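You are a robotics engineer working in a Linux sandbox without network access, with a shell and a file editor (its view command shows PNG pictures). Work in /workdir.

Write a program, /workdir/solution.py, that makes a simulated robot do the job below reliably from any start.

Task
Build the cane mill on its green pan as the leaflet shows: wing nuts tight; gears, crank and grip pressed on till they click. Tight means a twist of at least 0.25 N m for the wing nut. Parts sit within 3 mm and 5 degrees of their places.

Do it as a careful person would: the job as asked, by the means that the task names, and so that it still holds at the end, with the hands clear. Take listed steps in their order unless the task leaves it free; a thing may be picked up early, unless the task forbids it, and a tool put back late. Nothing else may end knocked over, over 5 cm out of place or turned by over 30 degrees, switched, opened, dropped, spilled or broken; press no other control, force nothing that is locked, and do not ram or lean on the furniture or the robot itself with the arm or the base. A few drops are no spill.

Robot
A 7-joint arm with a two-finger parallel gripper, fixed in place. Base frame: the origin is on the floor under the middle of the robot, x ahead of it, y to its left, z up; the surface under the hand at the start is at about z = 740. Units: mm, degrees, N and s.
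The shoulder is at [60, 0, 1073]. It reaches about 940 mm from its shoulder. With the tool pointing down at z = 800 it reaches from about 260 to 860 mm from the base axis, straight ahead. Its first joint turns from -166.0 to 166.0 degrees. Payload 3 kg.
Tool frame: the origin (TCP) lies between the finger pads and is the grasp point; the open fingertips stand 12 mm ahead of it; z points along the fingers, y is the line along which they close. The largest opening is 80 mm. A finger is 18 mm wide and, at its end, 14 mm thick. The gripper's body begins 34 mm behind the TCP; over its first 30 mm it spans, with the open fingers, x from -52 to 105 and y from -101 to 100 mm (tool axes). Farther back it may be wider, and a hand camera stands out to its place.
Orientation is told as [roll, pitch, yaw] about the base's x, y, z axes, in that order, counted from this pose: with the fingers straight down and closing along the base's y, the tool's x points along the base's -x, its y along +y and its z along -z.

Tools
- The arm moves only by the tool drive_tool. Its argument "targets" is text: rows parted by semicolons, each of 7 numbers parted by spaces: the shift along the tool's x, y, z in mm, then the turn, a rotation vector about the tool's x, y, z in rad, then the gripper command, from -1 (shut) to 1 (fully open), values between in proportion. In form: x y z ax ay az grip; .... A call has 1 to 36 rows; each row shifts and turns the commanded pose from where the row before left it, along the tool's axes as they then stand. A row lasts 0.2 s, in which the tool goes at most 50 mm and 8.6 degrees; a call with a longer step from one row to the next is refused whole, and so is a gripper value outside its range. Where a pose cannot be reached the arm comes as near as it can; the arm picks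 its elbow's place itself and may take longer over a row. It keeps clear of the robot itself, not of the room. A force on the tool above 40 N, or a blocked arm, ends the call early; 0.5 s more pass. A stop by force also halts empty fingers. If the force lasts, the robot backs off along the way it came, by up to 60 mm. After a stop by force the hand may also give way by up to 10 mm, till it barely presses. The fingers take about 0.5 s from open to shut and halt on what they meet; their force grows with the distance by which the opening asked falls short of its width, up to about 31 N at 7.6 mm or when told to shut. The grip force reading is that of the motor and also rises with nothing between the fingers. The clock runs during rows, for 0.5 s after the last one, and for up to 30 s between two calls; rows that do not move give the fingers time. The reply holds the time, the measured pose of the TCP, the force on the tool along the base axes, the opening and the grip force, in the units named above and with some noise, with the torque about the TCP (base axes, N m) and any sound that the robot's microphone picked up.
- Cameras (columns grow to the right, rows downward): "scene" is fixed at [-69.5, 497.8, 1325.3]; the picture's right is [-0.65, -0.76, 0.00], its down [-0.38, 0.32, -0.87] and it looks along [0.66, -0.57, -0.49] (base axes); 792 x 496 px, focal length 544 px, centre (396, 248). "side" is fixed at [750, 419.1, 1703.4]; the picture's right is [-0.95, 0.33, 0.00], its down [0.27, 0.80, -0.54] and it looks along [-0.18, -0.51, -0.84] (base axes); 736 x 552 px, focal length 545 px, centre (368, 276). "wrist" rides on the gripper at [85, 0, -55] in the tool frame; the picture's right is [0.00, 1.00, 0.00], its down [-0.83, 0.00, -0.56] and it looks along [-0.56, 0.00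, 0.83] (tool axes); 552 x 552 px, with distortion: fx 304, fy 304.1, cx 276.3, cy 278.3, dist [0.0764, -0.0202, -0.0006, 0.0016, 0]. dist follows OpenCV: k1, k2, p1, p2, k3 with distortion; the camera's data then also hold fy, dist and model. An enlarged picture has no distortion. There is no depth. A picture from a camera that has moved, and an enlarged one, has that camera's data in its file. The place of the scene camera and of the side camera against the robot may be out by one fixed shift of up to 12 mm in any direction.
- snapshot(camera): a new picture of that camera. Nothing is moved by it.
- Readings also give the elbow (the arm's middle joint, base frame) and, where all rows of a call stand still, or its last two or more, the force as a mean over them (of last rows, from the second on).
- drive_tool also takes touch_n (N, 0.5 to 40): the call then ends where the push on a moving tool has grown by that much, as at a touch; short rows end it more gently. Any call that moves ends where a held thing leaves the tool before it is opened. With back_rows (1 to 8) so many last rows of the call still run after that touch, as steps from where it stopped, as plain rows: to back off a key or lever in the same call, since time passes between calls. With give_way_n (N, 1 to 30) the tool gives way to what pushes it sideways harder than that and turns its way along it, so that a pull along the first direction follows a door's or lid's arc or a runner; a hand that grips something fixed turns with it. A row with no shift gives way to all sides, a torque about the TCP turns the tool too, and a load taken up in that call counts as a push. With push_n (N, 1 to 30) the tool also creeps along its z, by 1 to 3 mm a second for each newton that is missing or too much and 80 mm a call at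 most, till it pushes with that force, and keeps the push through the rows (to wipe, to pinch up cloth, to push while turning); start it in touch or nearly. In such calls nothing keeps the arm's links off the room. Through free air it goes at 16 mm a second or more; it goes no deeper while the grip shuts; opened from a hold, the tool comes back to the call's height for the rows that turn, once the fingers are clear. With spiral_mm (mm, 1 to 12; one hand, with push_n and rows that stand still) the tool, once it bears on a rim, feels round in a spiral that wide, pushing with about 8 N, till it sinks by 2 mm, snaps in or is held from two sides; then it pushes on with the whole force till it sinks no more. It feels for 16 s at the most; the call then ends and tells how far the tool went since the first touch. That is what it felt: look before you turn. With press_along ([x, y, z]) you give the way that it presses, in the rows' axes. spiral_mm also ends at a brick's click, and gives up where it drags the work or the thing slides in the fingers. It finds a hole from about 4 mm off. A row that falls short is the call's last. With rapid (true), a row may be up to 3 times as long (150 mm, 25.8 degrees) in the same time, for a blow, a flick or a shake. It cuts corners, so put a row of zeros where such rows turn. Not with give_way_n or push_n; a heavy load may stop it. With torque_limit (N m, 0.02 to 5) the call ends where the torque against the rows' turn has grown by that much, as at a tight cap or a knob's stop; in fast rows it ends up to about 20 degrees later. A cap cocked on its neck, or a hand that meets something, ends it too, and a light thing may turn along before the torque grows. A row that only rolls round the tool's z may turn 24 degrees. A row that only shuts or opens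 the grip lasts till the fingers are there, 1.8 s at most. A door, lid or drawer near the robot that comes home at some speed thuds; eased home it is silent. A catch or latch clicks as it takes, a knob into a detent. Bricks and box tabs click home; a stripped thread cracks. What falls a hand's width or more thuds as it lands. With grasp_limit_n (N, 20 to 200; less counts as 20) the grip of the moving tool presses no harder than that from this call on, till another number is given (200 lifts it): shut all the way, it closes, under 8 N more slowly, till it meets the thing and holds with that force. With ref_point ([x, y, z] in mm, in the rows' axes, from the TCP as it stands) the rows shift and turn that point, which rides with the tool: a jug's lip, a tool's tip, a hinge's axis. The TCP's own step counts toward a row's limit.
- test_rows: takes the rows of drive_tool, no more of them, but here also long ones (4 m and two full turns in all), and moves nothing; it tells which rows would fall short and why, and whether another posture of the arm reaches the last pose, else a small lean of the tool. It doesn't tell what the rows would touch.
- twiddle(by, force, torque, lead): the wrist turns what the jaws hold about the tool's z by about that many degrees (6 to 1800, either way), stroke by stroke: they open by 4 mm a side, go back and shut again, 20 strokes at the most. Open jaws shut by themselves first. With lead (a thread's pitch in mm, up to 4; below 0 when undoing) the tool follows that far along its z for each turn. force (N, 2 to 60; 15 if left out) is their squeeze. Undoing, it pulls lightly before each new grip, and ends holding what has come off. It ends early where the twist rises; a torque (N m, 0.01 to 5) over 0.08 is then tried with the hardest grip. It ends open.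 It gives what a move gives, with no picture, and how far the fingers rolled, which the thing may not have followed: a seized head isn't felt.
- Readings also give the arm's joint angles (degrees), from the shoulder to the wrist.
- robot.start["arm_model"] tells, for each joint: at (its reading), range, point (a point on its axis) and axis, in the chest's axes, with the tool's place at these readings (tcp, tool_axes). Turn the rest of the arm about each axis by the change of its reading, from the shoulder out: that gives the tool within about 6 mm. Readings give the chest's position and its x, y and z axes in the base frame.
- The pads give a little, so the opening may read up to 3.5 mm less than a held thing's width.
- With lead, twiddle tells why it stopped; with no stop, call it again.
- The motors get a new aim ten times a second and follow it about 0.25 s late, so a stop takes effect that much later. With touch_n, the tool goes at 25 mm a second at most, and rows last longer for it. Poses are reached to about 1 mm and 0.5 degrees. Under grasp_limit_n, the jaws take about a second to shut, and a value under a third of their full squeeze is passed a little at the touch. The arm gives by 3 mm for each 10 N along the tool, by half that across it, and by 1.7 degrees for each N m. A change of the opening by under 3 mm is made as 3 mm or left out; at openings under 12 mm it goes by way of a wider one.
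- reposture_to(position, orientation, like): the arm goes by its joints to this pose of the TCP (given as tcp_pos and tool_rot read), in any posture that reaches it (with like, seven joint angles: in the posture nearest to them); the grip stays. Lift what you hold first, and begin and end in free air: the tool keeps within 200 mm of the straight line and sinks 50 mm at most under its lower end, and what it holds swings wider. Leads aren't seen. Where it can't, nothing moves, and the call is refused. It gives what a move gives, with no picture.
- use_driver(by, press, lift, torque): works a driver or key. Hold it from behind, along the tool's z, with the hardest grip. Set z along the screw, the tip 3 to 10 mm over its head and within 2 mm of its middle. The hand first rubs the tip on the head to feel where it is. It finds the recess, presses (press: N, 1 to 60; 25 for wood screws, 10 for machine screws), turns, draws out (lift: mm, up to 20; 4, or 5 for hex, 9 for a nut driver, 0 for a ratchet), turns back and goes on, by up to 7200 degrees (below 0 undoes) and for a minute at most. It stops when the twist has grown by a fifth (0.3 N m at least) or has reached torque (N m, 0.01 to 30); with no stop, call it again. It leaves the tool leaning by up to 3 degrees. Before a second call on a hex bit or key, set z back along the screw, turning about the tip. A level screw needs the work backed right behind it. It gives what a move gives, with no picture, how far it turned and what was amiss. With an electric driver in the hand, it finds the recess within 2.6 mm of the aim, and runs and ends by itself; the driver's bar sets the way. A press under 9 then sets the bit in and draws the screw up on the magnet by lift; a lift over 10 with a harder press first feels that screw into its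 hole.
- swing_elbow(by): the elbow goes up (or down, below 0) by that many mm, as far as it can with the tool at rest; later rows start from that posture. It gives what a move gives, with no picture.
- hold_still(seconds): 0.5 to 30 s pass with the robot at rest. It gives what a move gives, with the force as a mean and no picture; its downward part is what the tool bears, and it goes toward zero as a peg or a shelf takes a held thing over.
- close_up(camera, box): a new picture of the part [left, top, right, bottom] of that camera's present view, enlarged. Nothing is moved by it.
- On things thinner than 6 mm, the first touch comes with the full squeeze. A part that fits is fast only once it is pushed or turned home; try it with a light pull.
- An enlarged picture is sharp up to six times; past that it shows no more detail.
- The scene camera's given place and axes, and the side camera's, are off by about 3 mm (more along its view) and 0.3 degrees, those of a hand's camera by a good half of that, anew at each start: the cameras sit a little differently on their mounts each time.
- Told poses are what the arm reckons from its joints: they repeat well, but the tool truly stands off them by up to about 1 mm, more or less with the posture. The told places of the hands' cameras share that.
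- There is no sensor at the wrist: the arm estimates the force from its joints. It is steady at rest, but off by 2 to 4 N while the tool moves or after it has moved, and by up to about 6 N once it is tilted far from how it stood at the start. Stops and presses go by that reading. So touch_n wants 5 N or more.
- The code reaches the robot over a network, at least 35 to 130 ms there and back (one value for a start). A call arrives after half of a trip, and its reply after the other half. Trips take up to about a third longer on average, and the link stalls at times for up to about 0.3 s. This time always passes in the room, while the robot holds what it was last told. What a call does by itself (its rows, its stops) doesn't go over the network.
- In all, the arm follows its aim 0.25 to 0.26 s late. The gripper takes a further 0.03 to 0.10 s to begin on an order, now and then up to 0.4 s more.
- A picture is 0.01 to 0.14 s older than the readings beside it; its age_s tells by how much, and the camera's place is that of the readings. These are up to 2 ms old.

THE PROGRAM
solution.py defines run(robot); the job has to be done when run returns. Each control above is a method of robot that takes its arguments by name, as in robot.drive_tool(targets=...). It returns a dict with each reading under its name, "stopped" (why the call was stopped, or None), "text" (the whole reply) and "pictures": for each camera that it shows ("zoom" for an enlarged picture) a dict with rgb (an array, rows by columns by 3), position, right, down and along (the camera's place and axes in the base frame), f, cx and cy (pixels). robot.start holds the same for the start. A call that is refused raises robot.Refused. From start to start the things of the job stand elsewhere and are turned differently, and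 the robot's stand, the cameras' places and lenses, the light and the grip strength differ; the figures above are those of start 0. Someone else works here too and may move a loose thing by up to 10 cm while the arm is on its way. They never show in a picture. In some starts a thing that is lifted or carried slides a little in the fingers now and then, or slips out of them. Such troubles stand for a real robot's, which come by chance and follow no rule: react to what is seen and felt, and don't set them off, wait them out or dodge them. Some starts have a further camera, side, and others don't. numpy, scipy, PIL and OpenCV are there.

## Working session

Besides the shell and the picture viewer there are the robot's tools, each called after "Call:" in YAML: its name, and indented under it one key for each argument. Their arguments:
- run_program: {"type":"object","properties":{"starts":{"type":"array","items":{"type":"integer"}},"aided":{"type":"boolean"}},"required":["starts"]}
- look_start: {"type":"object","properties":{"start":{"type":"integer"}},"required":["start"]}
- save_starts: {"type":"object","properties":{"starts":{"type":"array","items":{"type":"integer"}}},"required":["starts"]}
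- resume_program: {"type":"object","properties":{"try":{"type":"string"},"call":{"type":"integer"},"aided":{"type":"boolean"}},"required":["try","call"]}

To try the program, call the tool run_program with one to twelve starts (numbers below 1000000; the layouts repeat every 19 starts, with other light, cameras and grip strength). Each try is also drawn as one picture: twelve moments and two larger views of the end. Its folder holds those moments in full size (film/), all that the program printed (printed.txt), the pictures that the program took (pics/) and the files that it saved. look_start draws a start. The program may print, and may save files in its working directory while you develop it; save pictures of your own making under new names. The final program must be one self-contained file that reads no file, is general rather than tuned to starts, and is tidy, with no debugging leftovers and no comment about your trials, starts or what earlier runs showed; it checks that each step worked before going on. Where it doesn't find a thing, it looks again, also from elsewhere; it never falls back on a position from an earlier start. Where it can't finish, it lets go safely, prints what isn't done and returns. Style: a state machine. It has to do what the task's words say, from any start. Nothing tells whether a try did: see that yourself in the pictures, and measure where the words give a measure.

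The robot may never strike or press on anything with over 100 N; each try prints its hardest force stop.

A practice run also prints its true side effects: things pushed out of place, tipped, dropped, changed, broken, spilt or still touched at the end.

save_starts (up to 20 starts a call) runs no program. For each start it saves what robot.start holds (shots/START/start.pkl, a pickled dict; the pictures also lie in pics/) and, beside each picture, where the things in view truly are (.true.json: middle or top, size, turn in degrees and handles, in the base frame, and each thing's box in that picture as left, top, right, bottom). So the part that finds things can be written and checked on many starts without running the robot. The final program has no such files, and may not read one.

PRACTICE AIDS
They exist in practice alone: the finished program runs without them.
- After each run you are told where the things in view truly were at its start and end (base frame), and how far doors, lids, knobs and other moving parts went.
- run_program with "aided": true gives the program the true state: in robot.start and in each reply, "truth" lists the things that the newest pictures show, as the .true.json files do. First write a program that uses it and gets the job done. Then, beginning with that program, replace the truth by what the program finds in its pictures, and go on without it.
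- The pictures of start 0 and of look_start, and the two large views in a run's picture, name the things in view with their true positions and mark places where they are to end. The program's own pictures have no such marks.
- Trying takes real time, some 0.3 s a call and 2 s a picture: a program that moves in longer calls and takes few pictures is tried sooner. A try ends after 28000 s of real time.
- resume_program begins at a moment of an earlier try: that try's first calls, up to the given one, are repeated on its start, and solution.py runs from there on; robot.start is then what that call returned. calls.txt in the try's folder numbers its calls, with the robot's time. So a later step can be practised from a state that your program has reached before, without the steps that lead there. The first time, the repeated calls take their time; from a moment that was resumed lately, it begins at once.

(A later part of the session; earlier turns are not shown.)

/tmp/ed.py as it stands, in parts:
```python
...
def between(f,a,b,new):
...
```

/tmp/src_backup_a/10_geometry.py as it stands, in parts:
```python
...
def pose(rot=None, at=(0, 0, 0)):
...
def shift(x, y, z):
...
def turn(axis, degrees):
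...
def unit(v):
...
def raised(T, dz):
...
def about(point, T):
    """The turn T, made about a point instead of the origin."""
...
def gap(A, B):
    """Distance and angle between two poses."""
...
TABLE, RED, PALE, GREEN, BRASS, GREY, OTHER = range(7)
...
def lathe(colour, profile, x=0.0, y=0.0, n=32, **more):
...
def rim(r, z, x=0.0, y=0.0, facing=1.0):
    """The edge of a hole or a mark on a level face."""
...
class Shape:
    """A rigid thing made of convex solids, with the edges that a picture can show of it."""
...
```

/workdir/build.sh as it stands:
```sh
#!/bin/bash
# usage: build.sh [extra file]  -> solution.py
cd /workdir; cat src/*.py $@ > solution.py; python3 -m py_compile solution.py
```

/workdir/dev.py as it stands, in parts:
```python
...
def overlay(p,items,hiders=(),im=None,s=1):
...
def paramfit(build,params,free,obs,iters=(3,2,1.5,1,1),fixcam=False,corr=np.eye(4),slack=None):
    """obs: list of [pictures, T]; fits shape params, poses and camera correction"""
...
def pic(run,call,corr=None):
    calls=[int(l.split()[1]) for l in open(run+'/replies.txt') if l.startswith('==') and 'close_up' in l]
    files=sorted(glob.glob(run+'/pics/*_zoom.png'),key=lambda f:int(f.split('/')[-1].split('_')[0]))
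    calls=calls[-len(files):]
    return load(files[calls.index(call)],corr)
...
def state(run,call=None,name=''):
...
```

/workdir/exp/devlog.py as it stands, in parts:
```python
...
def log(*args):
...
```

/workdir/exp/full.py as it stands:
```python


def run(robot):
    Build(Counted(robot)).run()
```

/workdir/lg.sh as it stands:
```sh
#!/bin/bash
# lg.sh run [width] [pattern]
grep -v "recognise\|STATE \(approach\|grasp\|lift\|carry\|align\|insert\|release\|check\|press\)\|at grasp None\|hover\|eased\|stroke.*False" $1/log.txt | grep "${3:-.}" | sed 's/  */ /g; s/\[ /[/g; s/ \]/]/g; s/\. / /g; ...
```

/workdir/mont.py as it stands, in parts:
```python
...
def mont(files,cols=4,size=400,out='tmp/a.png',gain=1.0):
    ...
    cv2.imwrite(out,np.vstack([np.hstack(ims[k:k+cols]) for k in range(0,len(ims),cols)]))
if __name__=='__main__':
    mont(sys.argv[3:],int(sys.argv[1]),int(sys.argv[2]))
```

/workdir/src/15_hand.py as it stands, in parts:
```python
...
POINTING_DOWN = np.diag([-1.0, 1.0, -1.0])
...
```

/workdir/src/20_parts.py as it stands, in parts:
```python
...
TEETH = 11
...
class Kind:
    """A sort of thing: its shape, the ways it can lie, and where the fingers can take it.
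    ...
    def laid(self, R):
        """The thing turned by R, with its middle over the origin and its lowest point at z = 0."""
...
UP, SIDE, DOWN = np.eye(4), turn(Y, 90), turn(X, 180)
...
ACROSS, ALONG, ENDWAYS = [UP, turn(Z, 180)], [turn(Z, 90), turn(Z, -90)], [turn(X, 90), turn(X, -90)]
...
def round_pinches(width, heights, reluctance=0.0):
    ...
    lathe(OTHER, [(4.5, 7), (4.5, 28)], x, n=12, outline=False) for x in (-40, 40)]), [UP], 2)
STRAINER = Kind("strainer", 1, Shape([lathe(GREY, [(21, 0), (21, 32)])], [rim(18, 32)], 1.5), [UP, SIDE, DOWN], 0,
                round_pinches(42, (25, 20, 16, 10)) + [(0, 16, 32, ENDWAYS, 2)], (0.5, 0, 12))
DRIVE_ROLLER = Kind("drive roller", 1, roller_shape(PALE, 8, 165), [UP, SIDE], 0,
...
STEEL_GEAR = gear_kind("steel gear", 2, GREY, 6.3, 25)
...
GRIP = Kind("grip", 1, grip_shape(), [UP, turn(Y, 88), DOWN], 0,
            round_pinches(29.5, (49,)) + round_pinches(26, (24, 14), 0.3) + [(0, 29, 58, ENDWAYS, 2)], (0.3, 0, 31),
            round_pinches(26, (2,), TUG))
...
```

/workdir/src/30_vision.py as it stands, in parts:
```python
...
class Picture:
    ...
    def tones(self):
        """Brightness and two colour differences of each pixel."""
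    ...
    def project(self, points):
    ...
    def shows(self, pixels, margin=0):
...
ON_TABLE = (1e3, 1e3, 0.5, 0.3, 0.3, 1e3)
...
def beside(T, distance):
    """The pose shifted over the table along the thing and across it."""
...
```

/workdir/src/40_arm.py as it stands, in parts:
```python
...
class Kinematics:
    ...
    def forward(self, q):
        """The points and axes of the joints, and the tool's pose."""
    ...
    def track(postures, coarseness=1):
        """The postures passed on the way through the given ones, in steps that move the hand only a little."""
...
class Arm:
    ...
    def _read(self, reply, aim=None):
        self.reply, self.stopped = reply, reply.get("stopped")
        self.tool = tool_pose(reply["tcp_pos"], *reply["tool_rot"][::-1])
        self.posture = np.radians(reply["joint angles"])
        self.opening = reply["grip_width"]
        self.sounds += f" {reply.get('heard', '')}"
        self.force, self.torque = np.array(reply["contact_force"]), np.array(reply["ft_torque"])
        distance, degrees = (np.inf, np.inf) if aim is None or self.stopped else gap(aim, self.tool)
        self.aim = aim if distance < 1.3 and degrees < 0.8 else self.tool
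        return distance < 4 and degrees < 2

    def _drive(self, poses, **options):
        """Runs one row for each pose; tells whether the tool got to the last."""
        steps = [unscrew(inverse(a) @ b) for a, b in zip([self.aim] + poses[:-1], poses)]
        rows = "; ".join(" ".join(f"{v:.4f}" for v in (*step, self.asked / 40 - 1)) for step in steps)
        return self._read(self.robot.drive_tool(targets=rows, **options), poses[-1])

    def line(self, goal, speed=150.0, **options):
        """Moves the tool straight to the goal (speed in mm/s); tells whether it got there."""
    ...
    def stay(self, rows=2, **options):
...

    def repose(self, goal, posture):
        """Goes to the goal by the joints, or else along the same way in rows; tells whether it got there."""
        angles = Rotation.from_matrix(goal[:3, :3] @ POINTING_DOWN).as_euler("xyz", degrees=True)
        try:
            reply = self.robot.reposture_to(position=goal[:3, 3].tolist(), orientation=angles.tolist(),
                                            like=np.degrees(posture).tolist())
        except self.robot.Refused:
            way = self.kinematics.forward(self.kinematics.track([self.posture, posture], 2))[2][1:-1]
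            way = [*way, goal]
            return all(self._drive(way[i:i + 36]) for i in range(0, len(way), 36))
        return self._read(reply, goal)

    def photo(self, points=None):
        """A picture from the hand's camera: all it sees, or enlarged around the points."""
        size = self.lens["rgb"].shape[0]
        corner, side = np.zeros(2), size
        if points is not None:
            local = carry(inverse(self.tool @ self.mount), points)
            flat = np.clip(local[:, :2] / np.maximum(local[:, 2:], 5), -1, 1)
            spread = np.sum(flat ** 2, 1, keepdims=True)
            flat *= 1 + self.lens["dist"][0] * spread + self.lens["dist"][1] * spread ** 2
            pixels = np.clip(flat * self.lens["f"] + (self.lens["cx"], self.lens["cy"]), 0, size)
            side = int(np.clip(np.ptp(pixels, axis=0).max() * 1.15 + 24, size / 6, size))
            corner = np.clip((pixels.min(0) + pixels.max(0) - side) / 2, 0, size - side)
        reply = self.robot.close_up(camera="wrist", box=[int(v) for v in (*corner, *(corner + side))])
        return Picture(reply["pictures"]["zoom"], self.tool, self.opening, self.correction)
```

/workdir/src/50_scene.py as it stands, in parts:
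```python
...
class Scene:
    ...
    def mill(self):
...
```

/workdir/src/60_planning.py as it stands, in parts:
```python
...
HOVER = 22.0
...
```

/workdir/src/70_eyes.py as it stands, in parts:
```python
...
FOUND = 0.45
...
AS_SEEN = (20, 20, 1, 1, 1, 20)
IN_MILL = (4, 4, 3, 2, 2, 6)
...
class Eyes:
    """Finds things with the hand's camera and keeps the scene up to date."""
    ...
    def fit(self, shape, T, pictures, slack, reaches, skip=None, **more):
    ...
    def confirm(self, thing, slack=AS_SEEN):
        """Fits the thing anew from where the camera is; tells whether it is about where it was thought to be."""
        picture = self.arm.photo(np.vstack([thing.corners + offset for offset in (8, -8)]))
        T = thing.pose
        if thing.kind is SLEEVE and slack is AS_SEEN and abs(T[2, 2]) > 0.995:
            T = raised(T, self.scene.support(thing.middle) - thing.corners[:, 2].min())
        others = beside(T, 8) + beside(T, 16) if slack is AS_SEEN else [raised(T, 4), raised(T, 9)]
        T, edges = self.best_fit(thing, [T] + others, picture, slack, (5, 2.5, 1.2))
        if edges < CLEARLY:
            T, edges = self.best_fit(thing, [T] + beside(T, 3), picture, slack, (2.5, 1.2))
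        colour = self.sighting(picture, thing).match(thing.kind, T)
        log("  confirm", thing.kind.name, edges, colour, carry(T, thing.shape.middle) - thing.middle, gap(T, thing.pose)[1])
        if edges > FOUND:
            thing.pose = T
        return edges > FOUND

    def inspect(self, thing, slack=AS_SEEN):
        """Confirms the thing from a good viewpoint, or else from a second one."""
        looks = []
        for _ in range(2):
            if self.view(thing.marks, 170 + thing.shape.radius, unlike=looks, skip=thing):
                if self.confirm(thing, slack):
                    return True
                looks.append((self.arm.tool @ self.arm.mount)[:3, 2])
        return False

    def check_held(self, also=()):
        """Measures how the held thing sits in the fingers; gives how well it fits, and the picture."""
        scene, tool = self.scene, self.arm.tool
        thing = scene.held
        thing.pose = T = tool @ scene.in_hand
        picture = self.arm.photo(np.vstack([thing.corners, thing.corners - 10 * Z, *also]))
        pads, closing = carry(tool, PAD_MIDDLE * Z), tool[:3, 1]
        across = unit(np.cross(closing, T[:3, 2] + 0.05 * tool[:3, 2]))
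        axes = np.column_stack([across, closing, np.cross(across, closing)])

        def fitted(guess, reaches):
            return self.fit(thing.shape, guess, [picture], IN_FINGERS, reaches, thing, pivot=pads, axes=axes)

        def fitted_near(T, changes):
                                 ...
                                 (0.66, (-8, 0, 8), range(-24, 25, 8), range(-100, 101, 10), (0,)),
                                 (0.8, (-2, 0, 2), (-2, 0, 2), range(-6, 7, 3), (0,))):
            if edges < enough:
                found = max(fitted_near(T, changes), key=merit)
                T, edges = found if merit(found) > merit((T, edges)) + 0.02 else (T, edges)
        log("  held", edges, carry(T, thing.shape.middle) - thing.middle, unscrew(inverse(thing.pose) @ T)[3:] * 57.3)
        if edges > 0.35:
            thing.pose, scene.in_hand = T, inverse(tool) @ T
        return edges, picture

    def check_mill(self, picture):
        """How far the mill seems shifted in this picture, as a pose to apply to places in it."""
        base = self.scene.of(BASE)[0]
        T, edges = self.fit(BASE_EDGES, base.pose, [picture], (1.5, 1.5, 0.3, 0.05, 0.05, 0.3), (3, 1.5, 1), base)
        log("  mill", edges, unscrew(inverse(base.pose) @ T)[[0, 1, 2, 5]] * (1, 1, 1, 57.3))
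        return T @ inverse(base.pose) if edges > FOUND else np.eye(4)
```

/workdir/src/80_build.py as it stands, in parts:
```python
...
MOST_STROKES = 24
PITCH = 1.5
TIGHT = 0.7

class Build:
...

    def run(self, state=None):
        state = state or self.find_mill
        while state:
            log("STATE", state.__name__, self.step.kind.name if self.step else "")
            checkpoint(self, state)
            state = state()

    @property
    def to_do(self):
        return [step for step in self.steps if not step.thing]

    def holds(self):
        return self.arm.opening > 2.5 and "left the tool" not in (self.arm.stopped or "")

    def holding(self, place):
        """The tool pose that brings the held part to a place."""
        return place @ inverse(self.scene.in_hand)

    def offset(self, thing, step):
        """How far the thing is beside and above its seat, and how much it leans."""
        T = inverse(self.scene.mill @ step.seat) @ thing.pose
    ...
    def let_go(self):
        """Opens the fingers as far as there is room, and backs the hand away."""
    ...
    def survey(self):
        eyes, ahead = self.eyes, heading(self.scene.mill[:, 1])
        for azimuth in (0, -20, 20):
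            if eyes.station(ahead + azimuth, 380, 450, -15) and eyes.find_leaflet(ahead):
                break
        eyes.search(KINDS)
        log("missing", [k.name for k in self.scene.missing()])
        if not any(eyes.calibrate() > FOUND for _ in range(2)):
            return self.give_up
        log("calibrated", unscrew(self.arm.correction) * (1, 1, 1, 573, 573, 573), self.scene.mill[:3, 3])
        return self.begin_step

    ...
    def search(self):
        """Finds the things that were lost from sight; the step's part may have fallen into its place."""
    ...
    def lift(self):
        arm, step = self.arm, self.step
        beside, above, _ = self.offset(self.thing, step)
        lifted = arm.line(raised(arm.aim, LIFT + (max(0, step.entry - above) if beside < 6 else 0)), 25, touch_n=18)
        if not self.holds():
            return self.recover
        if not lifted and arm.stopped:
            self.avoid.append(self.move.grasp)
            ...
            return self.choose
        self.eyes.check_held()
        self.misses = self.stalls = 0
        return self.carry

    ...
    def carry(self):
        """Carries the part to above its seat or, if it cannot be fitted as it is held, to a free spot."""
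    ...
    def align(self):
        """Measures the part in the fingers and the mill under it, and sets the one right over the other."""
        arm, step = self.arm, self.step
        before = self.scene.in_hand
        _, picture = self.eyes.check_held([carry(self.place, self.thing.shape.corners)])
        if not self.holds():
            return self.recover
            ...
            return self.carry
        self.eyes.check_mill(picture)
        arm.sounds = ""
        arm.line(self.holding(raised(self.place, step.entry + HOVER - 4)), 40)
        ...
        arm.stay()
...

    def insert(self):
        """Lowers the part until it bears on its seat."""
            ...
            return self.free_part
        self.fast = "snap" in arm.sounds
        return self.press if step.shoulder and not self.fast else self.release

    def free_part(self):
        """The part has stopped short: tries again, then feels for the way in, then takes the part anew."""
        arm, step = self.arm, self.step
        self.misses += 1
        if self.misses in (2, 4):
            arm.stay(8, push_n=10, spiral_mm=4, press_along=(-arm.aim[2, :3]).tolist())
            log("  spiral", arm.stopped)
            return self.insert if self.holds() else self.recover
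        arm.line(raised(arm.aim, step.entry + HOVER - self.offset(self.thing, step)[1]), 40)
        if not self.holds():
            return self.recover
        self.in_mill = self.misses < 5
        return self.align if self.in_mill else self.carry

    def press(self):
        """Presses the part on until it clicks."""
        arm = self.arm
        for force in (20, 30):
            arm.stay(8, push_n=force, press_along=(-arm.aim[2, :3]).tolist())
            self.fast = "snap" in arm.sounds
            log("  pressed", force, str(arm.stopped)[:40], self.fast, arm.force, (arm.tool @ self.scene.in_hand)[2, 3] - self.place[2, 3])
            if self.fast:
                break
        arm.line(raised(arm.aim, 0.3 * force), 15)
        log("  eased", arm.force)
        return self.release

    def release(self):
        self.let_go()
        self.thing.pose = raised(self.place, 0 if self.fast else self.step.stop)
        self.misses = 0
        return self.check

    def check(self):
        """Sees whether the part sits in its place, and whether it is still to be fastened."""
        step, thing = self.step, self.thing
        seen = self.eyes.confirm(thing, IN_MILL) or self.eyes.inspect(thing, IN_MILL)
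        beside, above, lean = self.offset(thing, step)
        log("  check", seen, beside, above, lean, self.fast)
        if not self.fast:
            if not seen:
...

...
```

View /workdir/tmp/a.png

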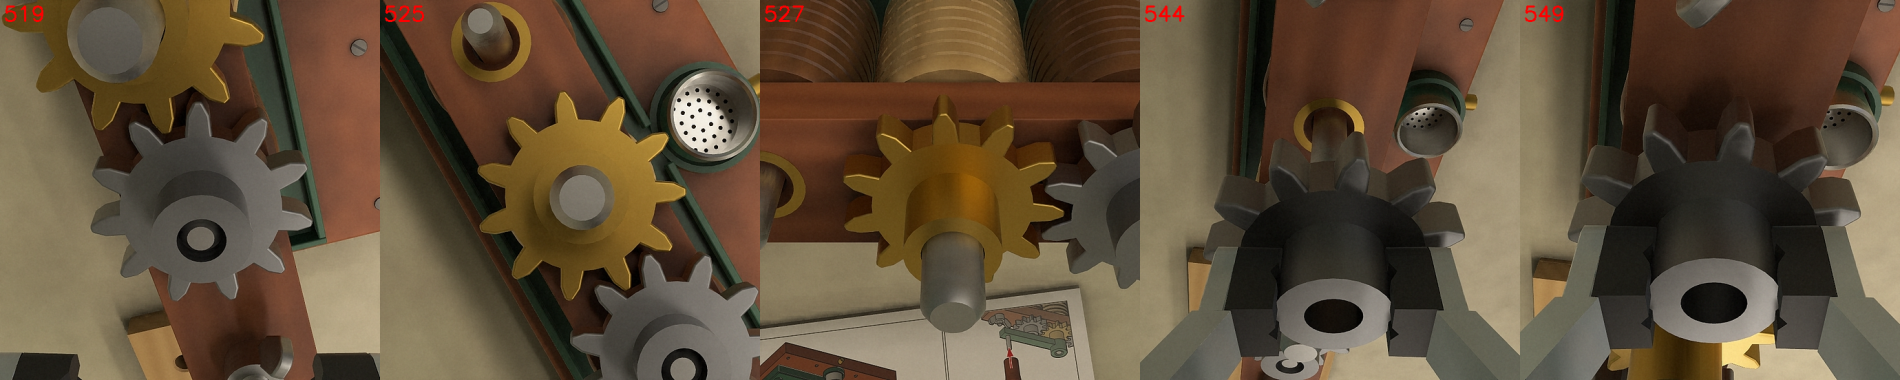

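```bash
cd /workdir && cat > /tmp/r3.py <<'E'
import sys,re,ast; sys.path.insert(0,'/tmp'); from c import *
import glob
def parse(run):
    out=[]
    for blk in open(run+'/replies.txt').read().split('\n== ')[1:]:
        h=blk.split('\n')[0]; n=int(h.split()[0]); name=h.split()[1]
        g=lambda k:(lambda m:np.array(ast.literal_eval(m.group(1))) if m else None)(re.search(k+r': (\[.*?\]|[\d.]+)',blk))
        kw=ast.literal_eval(h[h.index('{'):h.rindex('}')+1].replace('np.float64(','(').replace('np.int64(','('))
        out.append(dict(n=n,name=name,kw=kw,q=g('joint angles'),p=g('tcp_pos'),clock=g('clock'),stop='stopped' in blk,text=blk))
    return out
if __name__=='__main__':
  rows=[]
  for run in glob.glob('runs/02[24]_start*'):
    if not glob.glob(run+'/states/*'): continue
    b=state(run,None,'begin_step'); K=b.arm.kinematics; last=None; clock=0
    for r in parse(run):
        if r['name']=='reposture_to' and last is not None:
            like=np.array(r['kw']['like']); tr=K.track([np.radians(last['q']),np.radians(like)]); P=K.forward(tr)[2][:,:3,3]
            a,c=P[0],P[-1]; t=np.clip((P-a)@(c-a)/max((c-a)@(c-a),1e-6),0,1); dev=np.linalg.norm(P-a-t[:,None]*(c-a),axis=1).max(); sink=min(a[2],c[2])-P[:,2].min()
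            rows.append((run[5:],r['n'],np.abs(like-last['q']).max(),dev,sink,r['clock']-last['clock'],np.abs(r['q']-like).max(),r['stop'],np.linalg.norm(c-a)))
        if r['q'] is not None: last=r
  rows.sort(key=lambda r:-max(r[3]/200,r[4]/50))
  print(len(rows))
  for r in rows[:22]: print(r[0],r[1],'dq %.0f dev %.0f sink %.0f dt %.1f off-like %.0f stop %s dist %.0f'%r[2:])
  print('off like'); 
  for r in sorted(rows,key=lambda r:-r[6])[:12]: print(r[0],r[1],'dq %.0f dev %.0f sink %.0f dt %.1f off-like %.0f stop %s dist %.0f'%r[2:])
  print(np.percentile([r[6] for r in rows],[50,90,99]))
E
python3 /tmp/r3.py; grep -h "heard" runs/02[24]*/replies.txt | sort | uniq -c
```

```text
933
022_start10 346 dq 142 dev 144 sink 83 dt 4.8 off-like 0 stop False dist 92
022_start14 199 dq 97 dev 261 sink 0 dt 3.6 off-like 2 stop False dist 1086
022_start14 105 dq 114 dev 224 sink 31 dt 3.9 off-like 2 stop False dist 876
022_start11 113 dq 56 dev 67 sink 50 dt 2.6 off-like 0 stop False dist 414
022_start10 194 dq 70 dev 186 sink 0 dt 3.5 off-like 1 stop False dist 941
024_start0 738 dq 85 dev 74 sink 43 dt 3.3 off-like 1 stop False dist 190
022_start14 75 dq 72 dev 156 sink 0 dt 4.3 off-like 1 stop False dist 926
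022_start14 186 dq 68 dev 74 sink 37 dt 2.7 off-like 1 stop False dist 570
024_start0 251 dq 142 dev 38 sink 37 dt 8.8 off-like 1 stop False dist 157
024_start2 25 dq 97 dev 146 sink 0 dt 7.2 off-like 2 stop False dist 629
022_start14 29 dq 97 dev 146 sink 0 dt 11.7 off-like 2 stop False dist 630
024_start0 31 dq 97 dev 146 sink 0 dt 10.8 off-like 2 stop False dist 628
024_start0 150 dq 97 dev 146 sink 0 dt 3.6 off-like 2 stop False dist 628
024_start1 23 dq 97 dev 146 sink 0 dt 8.5 off-like 2 stop False dist 626
022_start11 27 dq 97 dev 146 sink 0 dt 9.7 off-like 2 stop False dist 626
022_start10 26 dq 97 dev 146 sink 0 dt 7.9 off-like 2 stop False dist 626
024_start11 27 dq 97 dev 145 sink 0 dt 8.4 off-like 2 stop False dist 626
024_start11 728 dq 109 dev 49 sink 35 dt 3.3 off-like 0 stop False dist 308
024_start11 275 dq 70 dev 37 sink 33 dt 2.7 off-like 2 stop False dist 436
022_start14 72 dq 65 dev 121 sink 0 dt 5.6 off-like 0 stop False dist 821
024_start1 43 dq 57 dev 117 sink 6 dt 5.8 off-like 1 stop False dist 757
022_start14 711 dq 97 dev 86 sink 29 dt 1.6 off-like 89 stop True dist 630
off like
024_start1 667 dq 239 dev 20 sink 15 dt 3.6 off-like 138 stop True dist 152
024_start0 242 dq 202 dev 39 sink 0 dt 2.8 off-like 135 stop True dist 401
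022_start14 711 dq 97 dev 86 sink 29 dt 1.6 off-like 89 stop True dist 630
024_start11 678 dq 97 dev 3 sink 0 dt 2.6 off-like 47 stop True dist 110
024_start1 571 dq 84 dev 22 sink 1 dt 4.9 off-like 15 stop False dist 286
024_start0 318 dq 69 dev 33 sink 0 dt 2.4 off-like 12 stop False dist 345
024_start0 140 dq 57 dev 23 sink 0 dt 2.7 off-like 10 stop False dist 226
024_start1 496 dq 33 dev 14 sink 0 dt 2.3 off-like 9 stop False dist 44
024_start2 278 dq 187 dev 0 sink 0 dt 5.4 off-like 9 stop False dist 11
024_start11 478 dq 30 dev 9 sink 0 dt 1.5 off-like 9 stop False dist 179
024_start1 625 dq 37 dev 28 sink 0 dt 2.2 off-like 9 stop False dist 295
024_start2 384 dq 180 dev 0 sink 0 dt 5.1 off-like 8 stop False dist 11
[0.99 3.22 8.64]
      1 heard: pop
     30 heard: snap
      2 heard: thud
```

```bash
cd /workdir && cat > /tmp/r4.py <<'E'
import sys; sys.path.insert(0,'/tmp'); from r3 import *
for run,n in (('024_start1',667),('024_start0',242),('022_start14',711),('024_start11',678)):
    rs=parse('runs/'+run); K=state('runs/'+run,None,'begin_step').arm.kinematics
    i=[r['n'] for r in rs].index(n); last=[r for r in rs[:i] if r['q'] is not None][-1]; r=rs[i]
    like=np.array(r['kw']['like'])
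    print(run,n,'dt',round(r['clock']-last['clock'],1),'\n q0  ',last['q'],'\n like',like.round(1),'\n stop',r['q'],'\n frac',((r['q']-last['q'])/(like-last['q'])).round(2))
    T=K.forward(np.radians([last['q'],like,r['q']]))[2]
    print(' p',T[:,:3,3].round().tolist(),'z',T[:,:3,2].round(2).tolist())
E
python3 /tmp/r4.py
```

```text
024_start1 667 dt 3.6 
 q0   [-22.2  47.4   3.8  80.7  36.7  76.1  48.3] 
 like [ -17.    53.1   -2.3   67.7   -6.9  103.1 -190.3] 
 stop [ -5.4  32.1  -7.4 107.4   3.1  42.3 -52.3] 
 frac [ 3.22 -2.67  1.83 -2.05  0.77 -1.25  0.42]
 p [[721.0, -110.0, 864.0], [615.0, -219.0, 863.0], [677.0, -139.0, 852.0]] z [[-0.07, 0.68, -0.73], [-0.7, 0.08, -0.71], [-0.03, -0.03, -1.0]]
024_start0 242 dt 2.8 
 q0   [  12.5   37.1    5.    57.    -3.1   78.9 -178.9] 
 like [-17.4  11.    0.   93.2   3.5  82.8  22.7] 
 stop [   7.7   28.3   -1.1   69.3   -6.3   79.4 -112.6] 
 frac [ 0.16  0.34  1.23  0.34 -0.48  0.13  0.33]
 p [[790.0, 202.0, 1136.0], [632.0, -166.0, 1137.0], [770.0, 64.0, 1142.0]] z [[0.12, 0.03, -0.99], [-0.1, 0.09, -0.99], [0.07, -0.11, -0.99]]
022_start14 711 dt 1.6 
 q0   [ 62.   -6.5   2.2 126.1 -40.1  79.6 -57.2] 
 like [ -34.6   24.7    2.6   84.6   35.2   97.1 -126.2] 
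 stop [ 54.6  -6.5  -5.2 126.  -32.8  73.9 -60.5] 
 frac [  0.08   0.   -16.99   0.     0.1   -0.33   0.05]
 p [[368.0, 359.0, 1093.0], [631.0, -213.0, 1092.0], [439.0, 297.0, 1080.0]] z [[0.48, -0.47, -0.74], [-0.01, 0.7, -0.71], [0.29, -0.45, -0.84]]
024_start11 678 dt 2.6 
 q0   [ -30.5   32.5    1.   116.8   -2.2   31.2 -118.3] 
 like [-16.6  27.1  -2.7 127.2   2.1  26.3 -21.1] 
 stop [-22.9  29.5  -1.2 122.3   0.3  28.3 -68.2] 
 frac [0.54 0.55 0.59 0.53 0.58 0.59 0.52]
 p [[576.0, -292.0, 799.0], [573.0, -182.0, 799.0], [579.0, -233.0, 801.0]] z [[-0.01, -0.01, -1.0], [-0.01, -0.0, -1.0], [-0.0, -0.01, -1.0]]
```

```bash
cd /workdir && grep -h "^stopped" runs/*/replies.txt runs/*/printed.txt | sed 's/[0-9]\+/N/g' | cut -c1-170 | sort | uniq -c | sort -rn | head -20; grep -h -v "^==\|clock\|tcp_pos\|tool_rot\|contact_force\|ft_torque\|grip_\|joint angles\|elbow\|chest\|^stopped\|^$\|mean force" runs/02*/replies.txt | sed 's/-\?[0-9.]\+/N/g' | cut -c1-150 | sort | uniq -c | sort -rn | head -20
```

```text
    128 stopped in row N: the force on the tool changed by as much as was asked; the commanded pose now lies on the row's line, as far along as the tool got
     20 stopped in row N: the torque grew by the amount asked; the commanded pose is now the measured one
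      6 stopped in row N: it sank and bears again, or is held from two sides; the commanded pose is now the measured one
      5 stopped in row N: the force on the tool passed its limit at N N (the readings are from after the stop); the commanded pose is now the measured one
      4 stopped: the held thing left the tool; the commanded pose is now the measured one
      4 stopped in row N: the held thing left the tool; the commanded pose is now the measured one
      2 stopped in row N: the arm was blocked; the commanded pose is now the measured one
      1 stopped: the force on the tool passed its limit at N N (the readings are from after the stop); the commanded pose is now the measured one
   2781 joints allow a turn about the tool's z of: [N, N]
   1769  N times; it has an f, cx and cy of its own
    495 stops so far: N, the hardest at N N
     37 heard: snap
     24 stops so far: N
      9 the tool went since the first touch: [N, N, N]
      5 the forearm leant on something, up to N N
      2 heard: thud
      1 heard: pop
```

```bash
cd /workdir && ./lg.sh runs/024_start11 170 | awk -F'[][]' '($2>=163 && $2<=201) || ($2>=78 && $2<=90)' | cut -c1-170; grep -h "  mill " runs/02[24]*/log.txt | awk '{print}' | sed 's/[][]/ /g' | awk '$4>0.45{n++; x+=$5*$5; y+=$6*$6; if(sqrt($5*$5+$6*$6)>1.2) print} END{print n, sqrt(x/n), sqrt(y/n)}'
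```

```text
[78] begin_step steel gear
[78] choose bridge
[80] confirm bridge 0.85 0.93 [0.2 -0.2 0.3] 0.15
[81] improvise bridge
[81] choose crank
[84] confirm crank 0.29 0.42 [-1.7 0.1 0] 0.37
[86] confirm crank 0.4 0.9 [-1.8 -1.2 -0.2] 0.31
[86] search crank
[89] missing []
[89] begin_step crank
[89] choose bridge
[164] confirm strainer 0.88 0.91 [-0.1 -1.3 0.1] 1.43
[165] move 0.2 True grasp at [0 0 28] w 42 tilt [0.1] at [580.9 205.4 756.1]
[170] confirm strainer 0.84 0.5 [-0.2 -0.1 0.1] 1.14
[173] width 40.8 42 37.1 [1 0.9 0.5]
[175] held 0.84 [1.2 0.4 -0.2] [0.6 -0.3 0]
[180] carried True True tilt [0.9] 40.8 None
[181] held 0.85 [1.1 -0.5 -0.4] [0.4 -0.2 0.2]
[181] mill 0.77 [-0.3 -0.4 0.1 0]
[186] held 0.9 [1.4 0.2 0.8] [-0.8 0.3 0]
[186] inserted stopped in row 6: 0.52 5.45 0.58 [-2 -0.4 -1] [0.1 0 0.2] []
[186] free_part strainer
[188] held 0.84 [-0.6 0 -0.4] [0.4 -0.2 0.1]
[188] mill 0.73 [0 0 0 0]
[193] held 0.91 [0.7 -0.3 0.4] [-0.6 0.1 0.3]
[193] inserted stopped in row 5: 1.02 6.19 0.68 [-3.6 2.7 1.8] [-0.2 0.1 0] []
[193] free_part strainer
[194] spiral stopped in row 8: it sank and bears again, or is held from two sides; the commanded pose is now the measured one
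[196] held 0.91 [-0.1 0.3 0] [1.3 -0.5 0.4]
[196] inserted stopped in row 2: 0.45 0.25 0.37 [-1.1 2.2 1] [-0.1 0 0.1] []
[199] confirm strainer 0.9 0.0 [0.8 -0.1 0.5] 0.3
[199] check True 0.81 0.55 0.19 False
[199] begin_step strainer
[199] locate_seat drive roller
[199] choose drive roller
[201] confirm drive roller 0.83 0.71 [0.9 -0.5 0.2] 1.18
 745 1072s    mill 0.61   0.8  1.3 -0.1  0.  
 752 1081s    mill 0.62   0.9  1.3 -0.1  0.  
 172 233s    mill 0.81   0.4 -1.3 -0.   0.  
 741 1054s    mill 0.64  -1.2  0.1  0.1 -0.  
 315 515s    mill 0.66   0.4 -1.4 -0.  -0.1 
82 0.342338 0.425126
```

```bash
cd /workdir && cat > /tmp/s1.py <<'E'
import sys; sys.path.insert(0,'/tmp'); from c import *
run='runs/024_start0'; b=state(run,71,'begin_step'); corr=b.arm.correction
def build(c=1.8,h=1.8,R=21,H=32,ri=18): return Shape([lathe(GREY, [(R-c, 0),(R,h), (R, H)])], [rim(ri, H)], 1.5)
sh=build(); obs=[]
for call,guess in ((92,(424,119)),(96,(424,119)),(111,(476,422)),(118,(476,422)),(122,(476,422)),(137,(442,398)),(159,(442,398)),(163,(442,398)),(73,(443,120)),(77,(443,120))):
    p=pic(run,call,corr); best=None
    for rest in (UP,SIDE,DOWN):
        R=STRAINER.laid(rest)
        for yaw in ([0] if rest is not SIDE else range(0,360,20)):
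          for d in ((0,0),(5,0),(-5,0),(0,5),(0,-5)):
            T,e=fit(sh,shift(guess[0]+d[0],guess[1]+d[1],b.scene.floor)@turn(Z,yaw)@R,[p],ON_TABLE,(5,2.5,1.2))
            if best is None or e>best[1]: best=T,e
    T,e=best; obs.append([[p],T])
    # detail at the end facing the camera
    out=[]
    for z,s in ((0,-1),(32,1)):
        face=unit(p.eye-carry(T,(0,0,z)))@T[:3,2]*s
        if face>0.2:
            g=np.mgrid[-12:12.1:0.5,-12:12.1:0.5].transpose(1,2,0); P=carry(T,np.dstack([g,np.full(g.shape[:2],z)]))
            l=np.log(cv2.remap(p.tones[...,0],p.project(P).astype(np.float32),None,cv2.INTER_LINEAR)+10)
            out.append((z,round(face,2),round(float(np.std(l-cv2.GaussianBlur(l,(0,0),4))),3)))
    print(call,round(e,2),T[2,2].round(2),out)
par,obs,_=paramfit(build,dict(c=1.8,h=1.8,R=21,H=32,ri=18),['c','h','R','H','ri'],obs,fixcam=True,corr=corr,slack=(9,9,.3,.3,.3,30))
print(par)
mont([overlay(o[0][0],[(build(**par),o[1])]) for o in obs],5,380)
E
python3 /tmp/s1.py
```

```text
92 0.64 -0.0 []
96 0.73 -0.0 [(0, np.float64(0.82), 0.011)]
111 0.67 -1.0 [(0, np.float64(0.99), 0.138)]
118 0.7 -1.0 [(0, np.float64(1.0), 0.007)]
122 0.62 -1.0 [(0, np.float64(0.59), 0.003)]
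137 0.57 -0.0 []
159 0.62 -0.0 []
163 0.91 0.0 [(32, np.float64(0.81), 0.28)]
73 0.86 1.0 [(32, np.float64(1.0), 0.462)]
77 0.86 1.0 [(32, np.float64(0.48), 0.044)]
{'c': np.float64(1.4762862535943093), 'h': np.float64(1.6627558880705775), 'R': np.float64(21.016426824014157), 'H': np.float64(32.05772775463661), 'ri': np.float64(17.985017872715137)}
```

View /workdir/tmp/a.png

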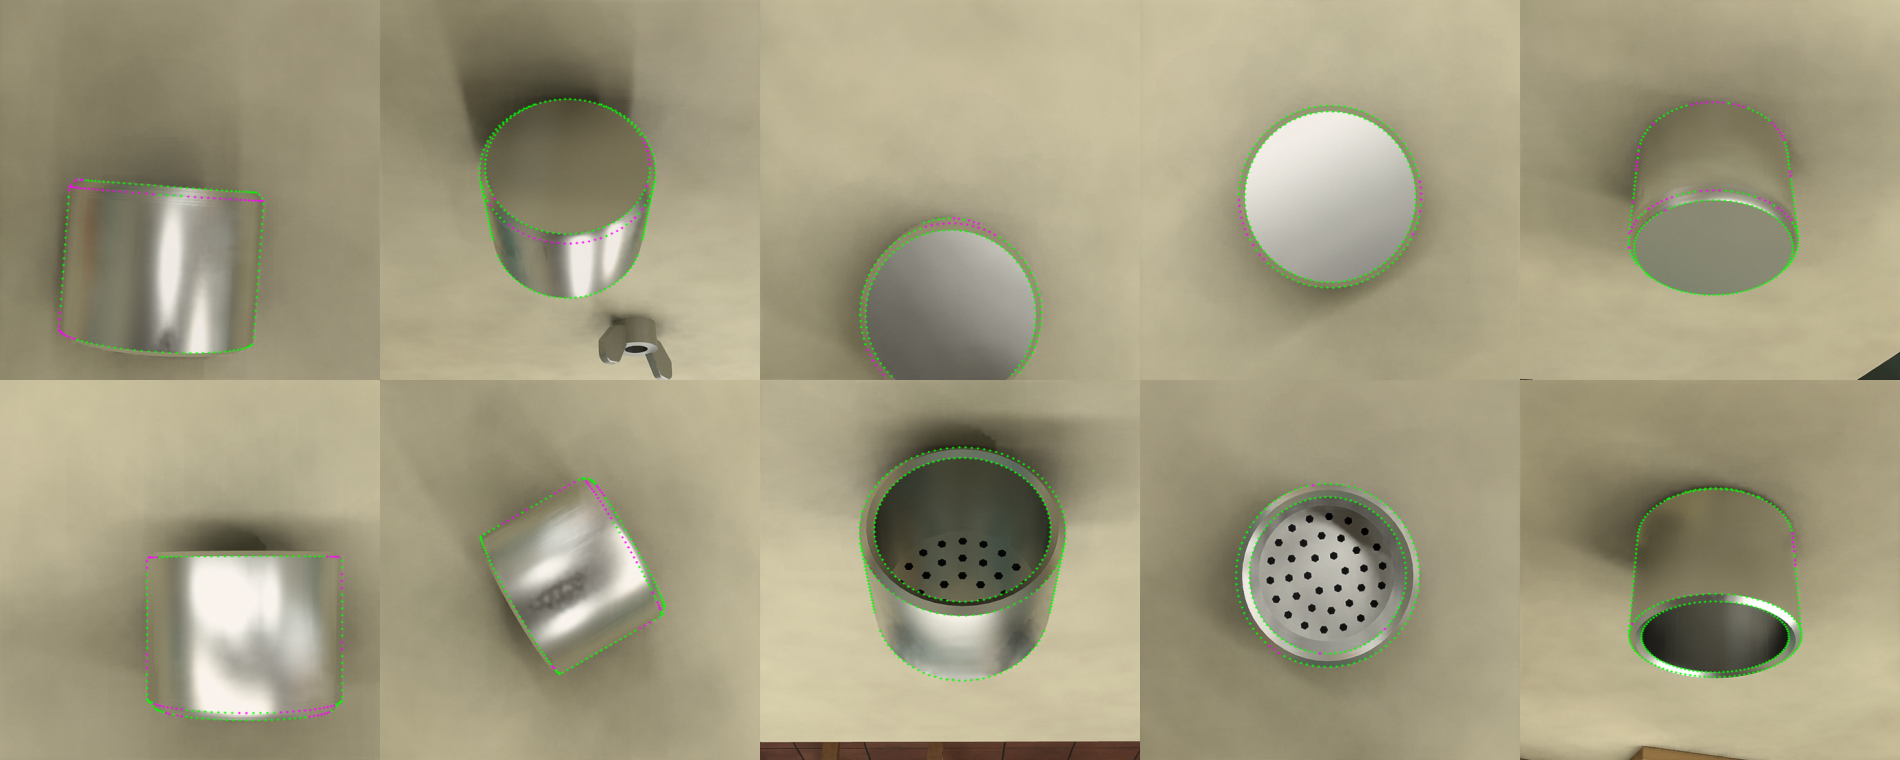

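```bash
cd /workdir && cat > /tmp/e1.py <<'E'
import sys; sys.path.insert(0,'/tmp'); from ed import *
sub(20,'''STRAINER = Kind("strainer", 1, Shape([lathe(GREY, [(21, 0), (21, 32)])], [rim(18, 32)], 1.5), [UP, SIDE, DOWN], 0,
                round_pinches(42, (25, 20, 16, 10)) + [(0, 16, 32, ENDWAYS, 2)], (0.5, 0, 12))''',
'''STRAINER = Kind("strainer", 1, Shape([lathe(GREY, [(19.5, 0), (21, 1.6), (21, 32)])], [rim(18, 32)], 1.5),
                [UP, SIDE, DOWN], 0, round_pinches(42, (25, 20, 16, 10)) + [(0, 16, 32, ENDWAYS, 2)], (0.5, 0, 12))''')
between(40,"    def repose(self, goal, posture):","    def photo(",'''    def repose(self, goal, posture):
        """Takes the tool along the way on which the joints turn evenly to the posture; tells whether it got there."""
        fine, way = self.kinematics.forward(self.kinematics.track([self.posture, posture], 0.3))[2], [self.aim]
        for T, following in zip(fine, [*fine[1:], goal]):
            distance, degrees = gap(way[-1], following)
            if distance > 44 or degrees > 8:
                way.append(T)
        way.append(goal)
        arrived = all(self._drive(way[i:i + 36]) for i in range(1, len(way), 36))
        if self.stopped or arrived and np.abs(self.posture - posture).max() < math.radians(10):
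            return arrived
        log("  posture", arrived, np.degrees(self.posture), np.degrees(posture), gap(self.tool, goal))
        angles = Rotation.from_matrix(goal[:3, :3] @ POINTING_DOWN).as_euler("xyz", degrees=True)
        try:
            return self._read(self.robot.reposture_to(position=goal[:3, 3].tolist(), orientation=angles.tolist(),
                                                      like=np.degrees(posture).tolist()), goal)
        except self.robot.Refused:
            return arrived

''')
sub(40,'''    def _drive(self, poses''','''    @property
    def clicked(self):
        """Whether something has clicked home, and not popped off again, since the sounds were cleared."""
        return self.sounds.rfind("snap") > self.sounds.rfind("pop")

    def _drive(self, poses''')
between(70,"    def check_mill(",None,"")
sub(70,"        return edges, picture\n\n","        return edges > 0.35\n")
sub(70,'''    def check_held(self, also=()):
        """Measures how the held thing sits in the fingers; gives how well it fits, and the picture."""''','''    def check_held(self):
        """Measures how the held thing sits in the fingers; tells whether it was seen there."""''')
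sub(70,"np.vstack([thing.corners, thing.corners - 10 * Z, *also])","np.vstack([thing.corners, thing.corners - 10 * Z])")
sub(70,'''        others = beside(T, 8) + beside(T, 16) if slack is AS_SEEN else [raised(T, 4), raised(T, 9)]
''','''        others = [T @ turn(Z, spin) for spin in (11, -11) if thing.kind.fold == TEETH]
        others += beside(T, 8) + beside(T, 16) if slack is AS_SEEN else [raised(T, 4), raised(T, 9)]
''')
sub(70,'''        if edges > FOUND:
            thing.pose = T
        return edges > FOUND
''','''        if edges > FOUND:
            thing.pose = self.right_way_round(T, picture) if thing.kind is STRAINER else T
        return edges > FOUND

    @staticmethod
    def right_way_round(T, picture):
        """The strainer's pose, turned over if the end in view shows holes where it should not, or lacks them."""
        middle = STRAINER.shape.middle
        facing = unit(picture.eye - carry(T, middle)) @ T[:3, 2]
        disc = np.mgrid[-12:12:48j, -12:12:48j, 0:1].T[0] + 2 * middle * (facing > 0)
        pixels = picture.project(carry(T, disc)).astype(np.float32)
        if abs(facing) < 0.8 or not picture.shows(pixels).all():
            return T
        light = np.log(cv2.remap(picture.tones[..., 0], pixels, None, cv2.INTER_LINEAR) + 10)
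        holes = np.std(light - cv2.GaussianBlur(light, (0, 0), 4)) > 0.05
        log("  holes", np.std(light - cv2.GaussianBlur(light, (0, 0), 4)), facing)
        return T if holes == (facing > 0) else T @ about(middle, turn(X, 180))
''')
sub(80,'''        """Measures the part in the fingers and the mill under it, and sets the one right over the other."""''','''        """Measures the part in the fingers and sets it right over its seat."""''')
sub(80,"        _, picture = self.eyes.check_held([carry(self.place, self.thing.shape.corners)])\n","        self.eyes.check_held()\n")
sub(80,"        self.eyes.check_mill(picture)\n","")
sub(80,'''        self.fast = "snap" in arm.sounds
        return self.press if step.shoulder and not self.fast else self.release
''','''        return self.press if step.shoulder and not arm.clicked else self.release
''')
between(80,"    def free_part(self):","    def check(self):",'''    def free_part(self):
        """The part has stopped short: tries again, then feels for the way in, then takes the part anew."""
        arm, step = self.arm, self.step
        self.misses += 1
        above = self.offset(self.thing, step)[1]
        if step.kind is STEEL_GEAR and above < 13:
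            step.seat, self.place = (T @ turn(Z, 120 / TEETH) for T in (step.seat, self.place))
        elif self.misses in (2, 4):
            arm.stay(8, push_n=10, spiral_mm=4, press_along=(-arm.aim[2, :3]).tolist())
            log("  spiral", arm.stopped)
            return self.insert if self.holds() else self.recover
        arm.line(raised(arm.aim, step.entry + HOVER - above), 40)
        if not self.holds():
            return self.recover
        self.in_mill = self.misses < 5
        return self.align if self.in_mill else self.carry

    def press(self):
        """Presses the part on, ever harder, until it clicks, and eases off."""
        arm = self.arm
        for force in (18, 24, 30):
            if not arm.clicked:
                arm.stay(8, push_n=force, press_along=(-arm.aim[2, :3]).tolist())
                log("  pressed", force, str(arm.stopped)[:40], arm.clicked, arm.force, (arm.tool @ self.scene.in_hand)[2, 3] - self.place[2, 3])
        arm.line(raised(arm.aim, GIVE * max(0, arm.force[2] - 4)), 15)
        log("  eased", arm.force)
        return self.release

    def release(self):
        """Lets go of the part; by its grip the crank is first turned into line with the mill."""
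        arm, step = self.arm, self.step
        if step.kind is GRIP and arm.clicked:
            back = pose(at=-step.seat[1, 3] * self.scene.mill[:3, 1])
            arm.line(back @ arm.aim, 10, touch_n=10)
            self.place, step.seat[1, 3] = back @ self.place, 0
        self.let_go()
        self.fast = bool(step.shoulder) and arm.clicked
        self.thing.pose = raised(self.place, 0 if self.fast else step.stop)
        self.misses = 0
        return self.check

''')
sub(80,"PITCH = 1.5\n","GIVE = 0.3\nPITCH = 1.5\n")
sub(80,"        seen = self.eyes.confirm(thing, IN_MILL) or self.eyes.inspect(thing, IN_MILL)\n","        seen = step.kind is not STRAINER and self.eyes.confirm(thing, IN_MILL) or self.eyes.inspect(thing, IN_MILL)\n")
sub(80,'''            self.fast = "snap" in arm.sounds
            log("  tamped"''','''            self.fast = arm.clicked
            log("  tamped"''')
E
python3 /tmp/e1.py; grep -n '"snap"' src/*.py; cat > /tmp/s2.py <<'E'
import sys; sys.path.insert(0,'/tmp'); from c import *
run='runs/024_start0'; b=state(run,71,'begin_step'); corr=b.arm.correction
p=pic(run,73,corr); T=shift(443,120,b.scene.floor)
T=fit(STRAINER.shape,T,[p])[0]
print(Eyes.right_way_round(T,p)[2,2], Eyes.right_way_round(T@about(STRAINER.shape.middle,turn(X,180)),p)[2,2])
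p=pic(run,118,corr); T=fit(STRAINER.shape,shift(476,422,b.scene.floor),[p])[0]
print(Eyes.right_way_round(T,p)[2,2], Eyes.right_way_round(T@about(STRAINER.shape.middle,turn(X,180)),p)[2,2])
E
python3 /tmp/s2.py; grep -h "eased" runs/02[24]*/log.txt | awk '{$1="";$2="";print}' | tr '\n' ';' | cut -c1-900
```

```text
src/40_arm.py:112:        return self.sounds.rfind("snap") > self.sounds.rfind("pop")
  holes 0.46 1.0
  holes 0.46 -1.0
0.9999999996071297 0.9999999996071297
  holes 0.01 1.0
  holes 0.01 -1.0
-0.9999999999471463 -0.9999999999471463
  eased [-1.4 -0.9 11.9];  eased [-1.4 2.9 7.1];  eased [-3.9 1.2 9.3];  eased [-1.7 -0.4 11.6];  eased [-1.7 1.9 8.6];  eased [-2.4 1.5 13.4];  eased [-5.9 1.3 10.9];  eased [-3.2 0.1 6.9];  eased [-1.8 0.5 12.4];  eased [-0.3 2.1 7.4];  eased [-4.5 -1.3 11.7];  eased [-3.3 -1.4 11. ];  eased [-0.9 2.9 11.2];  eased [-1. 0.4 12.8];  eased [0.8 1.8 5.8];  eased [-1.5 1.1 11.5];  eased [-4.9 -2.3 -3.4];  eased [-0.7 1.2 5.1];  eased [ 1.4 -1.1 4.5];  eased [-1.5 4.6 5.5];  eased [-3.2 2.3 13.8];  eased [-2.3 1.3 13. ];  eased [-2.4 2.7 8. ];  eased [-1.4 1.1 13.8];  eased [ 0.2 5.9 10.2];  eased [-0.3 3.8 11.2];  eased [ 0.8 0.7 10.5];  eased [-0.4 1. 10.4];  eased [-0.6 -0.6 10.7];  eased [ 2. 5.2 10.5];
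```

```bash
cd /workdir && cat > /tmp/e1.py <<'E'
import sys; sys.path.insert(0,'/tmp'); from ed import *
sub(80,"GIVE * max(0, arm.force[2] - 4)","GIVE * max(0, arm.force[2])")
sub(80,'''        """The part has stopped short: tries again, then feels for the way in, then takes the part anew."""''',
'''        """The part has stopped short: tries again, feeling for the way in or turning a gear's teeth, then takes it anew."""''')
sub(80,'''        if step.kind is STEEL_GEAR and above < 13:
            step.seat, self.place = (T @ turn(Z, 120 / TEETH) for T in (step.seat, self.place))
''','''        on_teeth = step.kind is STEEL_GEAR and above < 13
        if on_teeth:
            step.seat = step.seat @ turn(Z, 120 / TEETH)
''')
sub(80,"        return self.align if self.in_mill else self.carry\n\n    def press","        return self.align if self.in_mill and not on_teeth else self.carry\n\n    def press")
E
python3 /tmp/e1.py; ./build.sh exp/devlog.py exp/full.py
```

```text
(no output)
```

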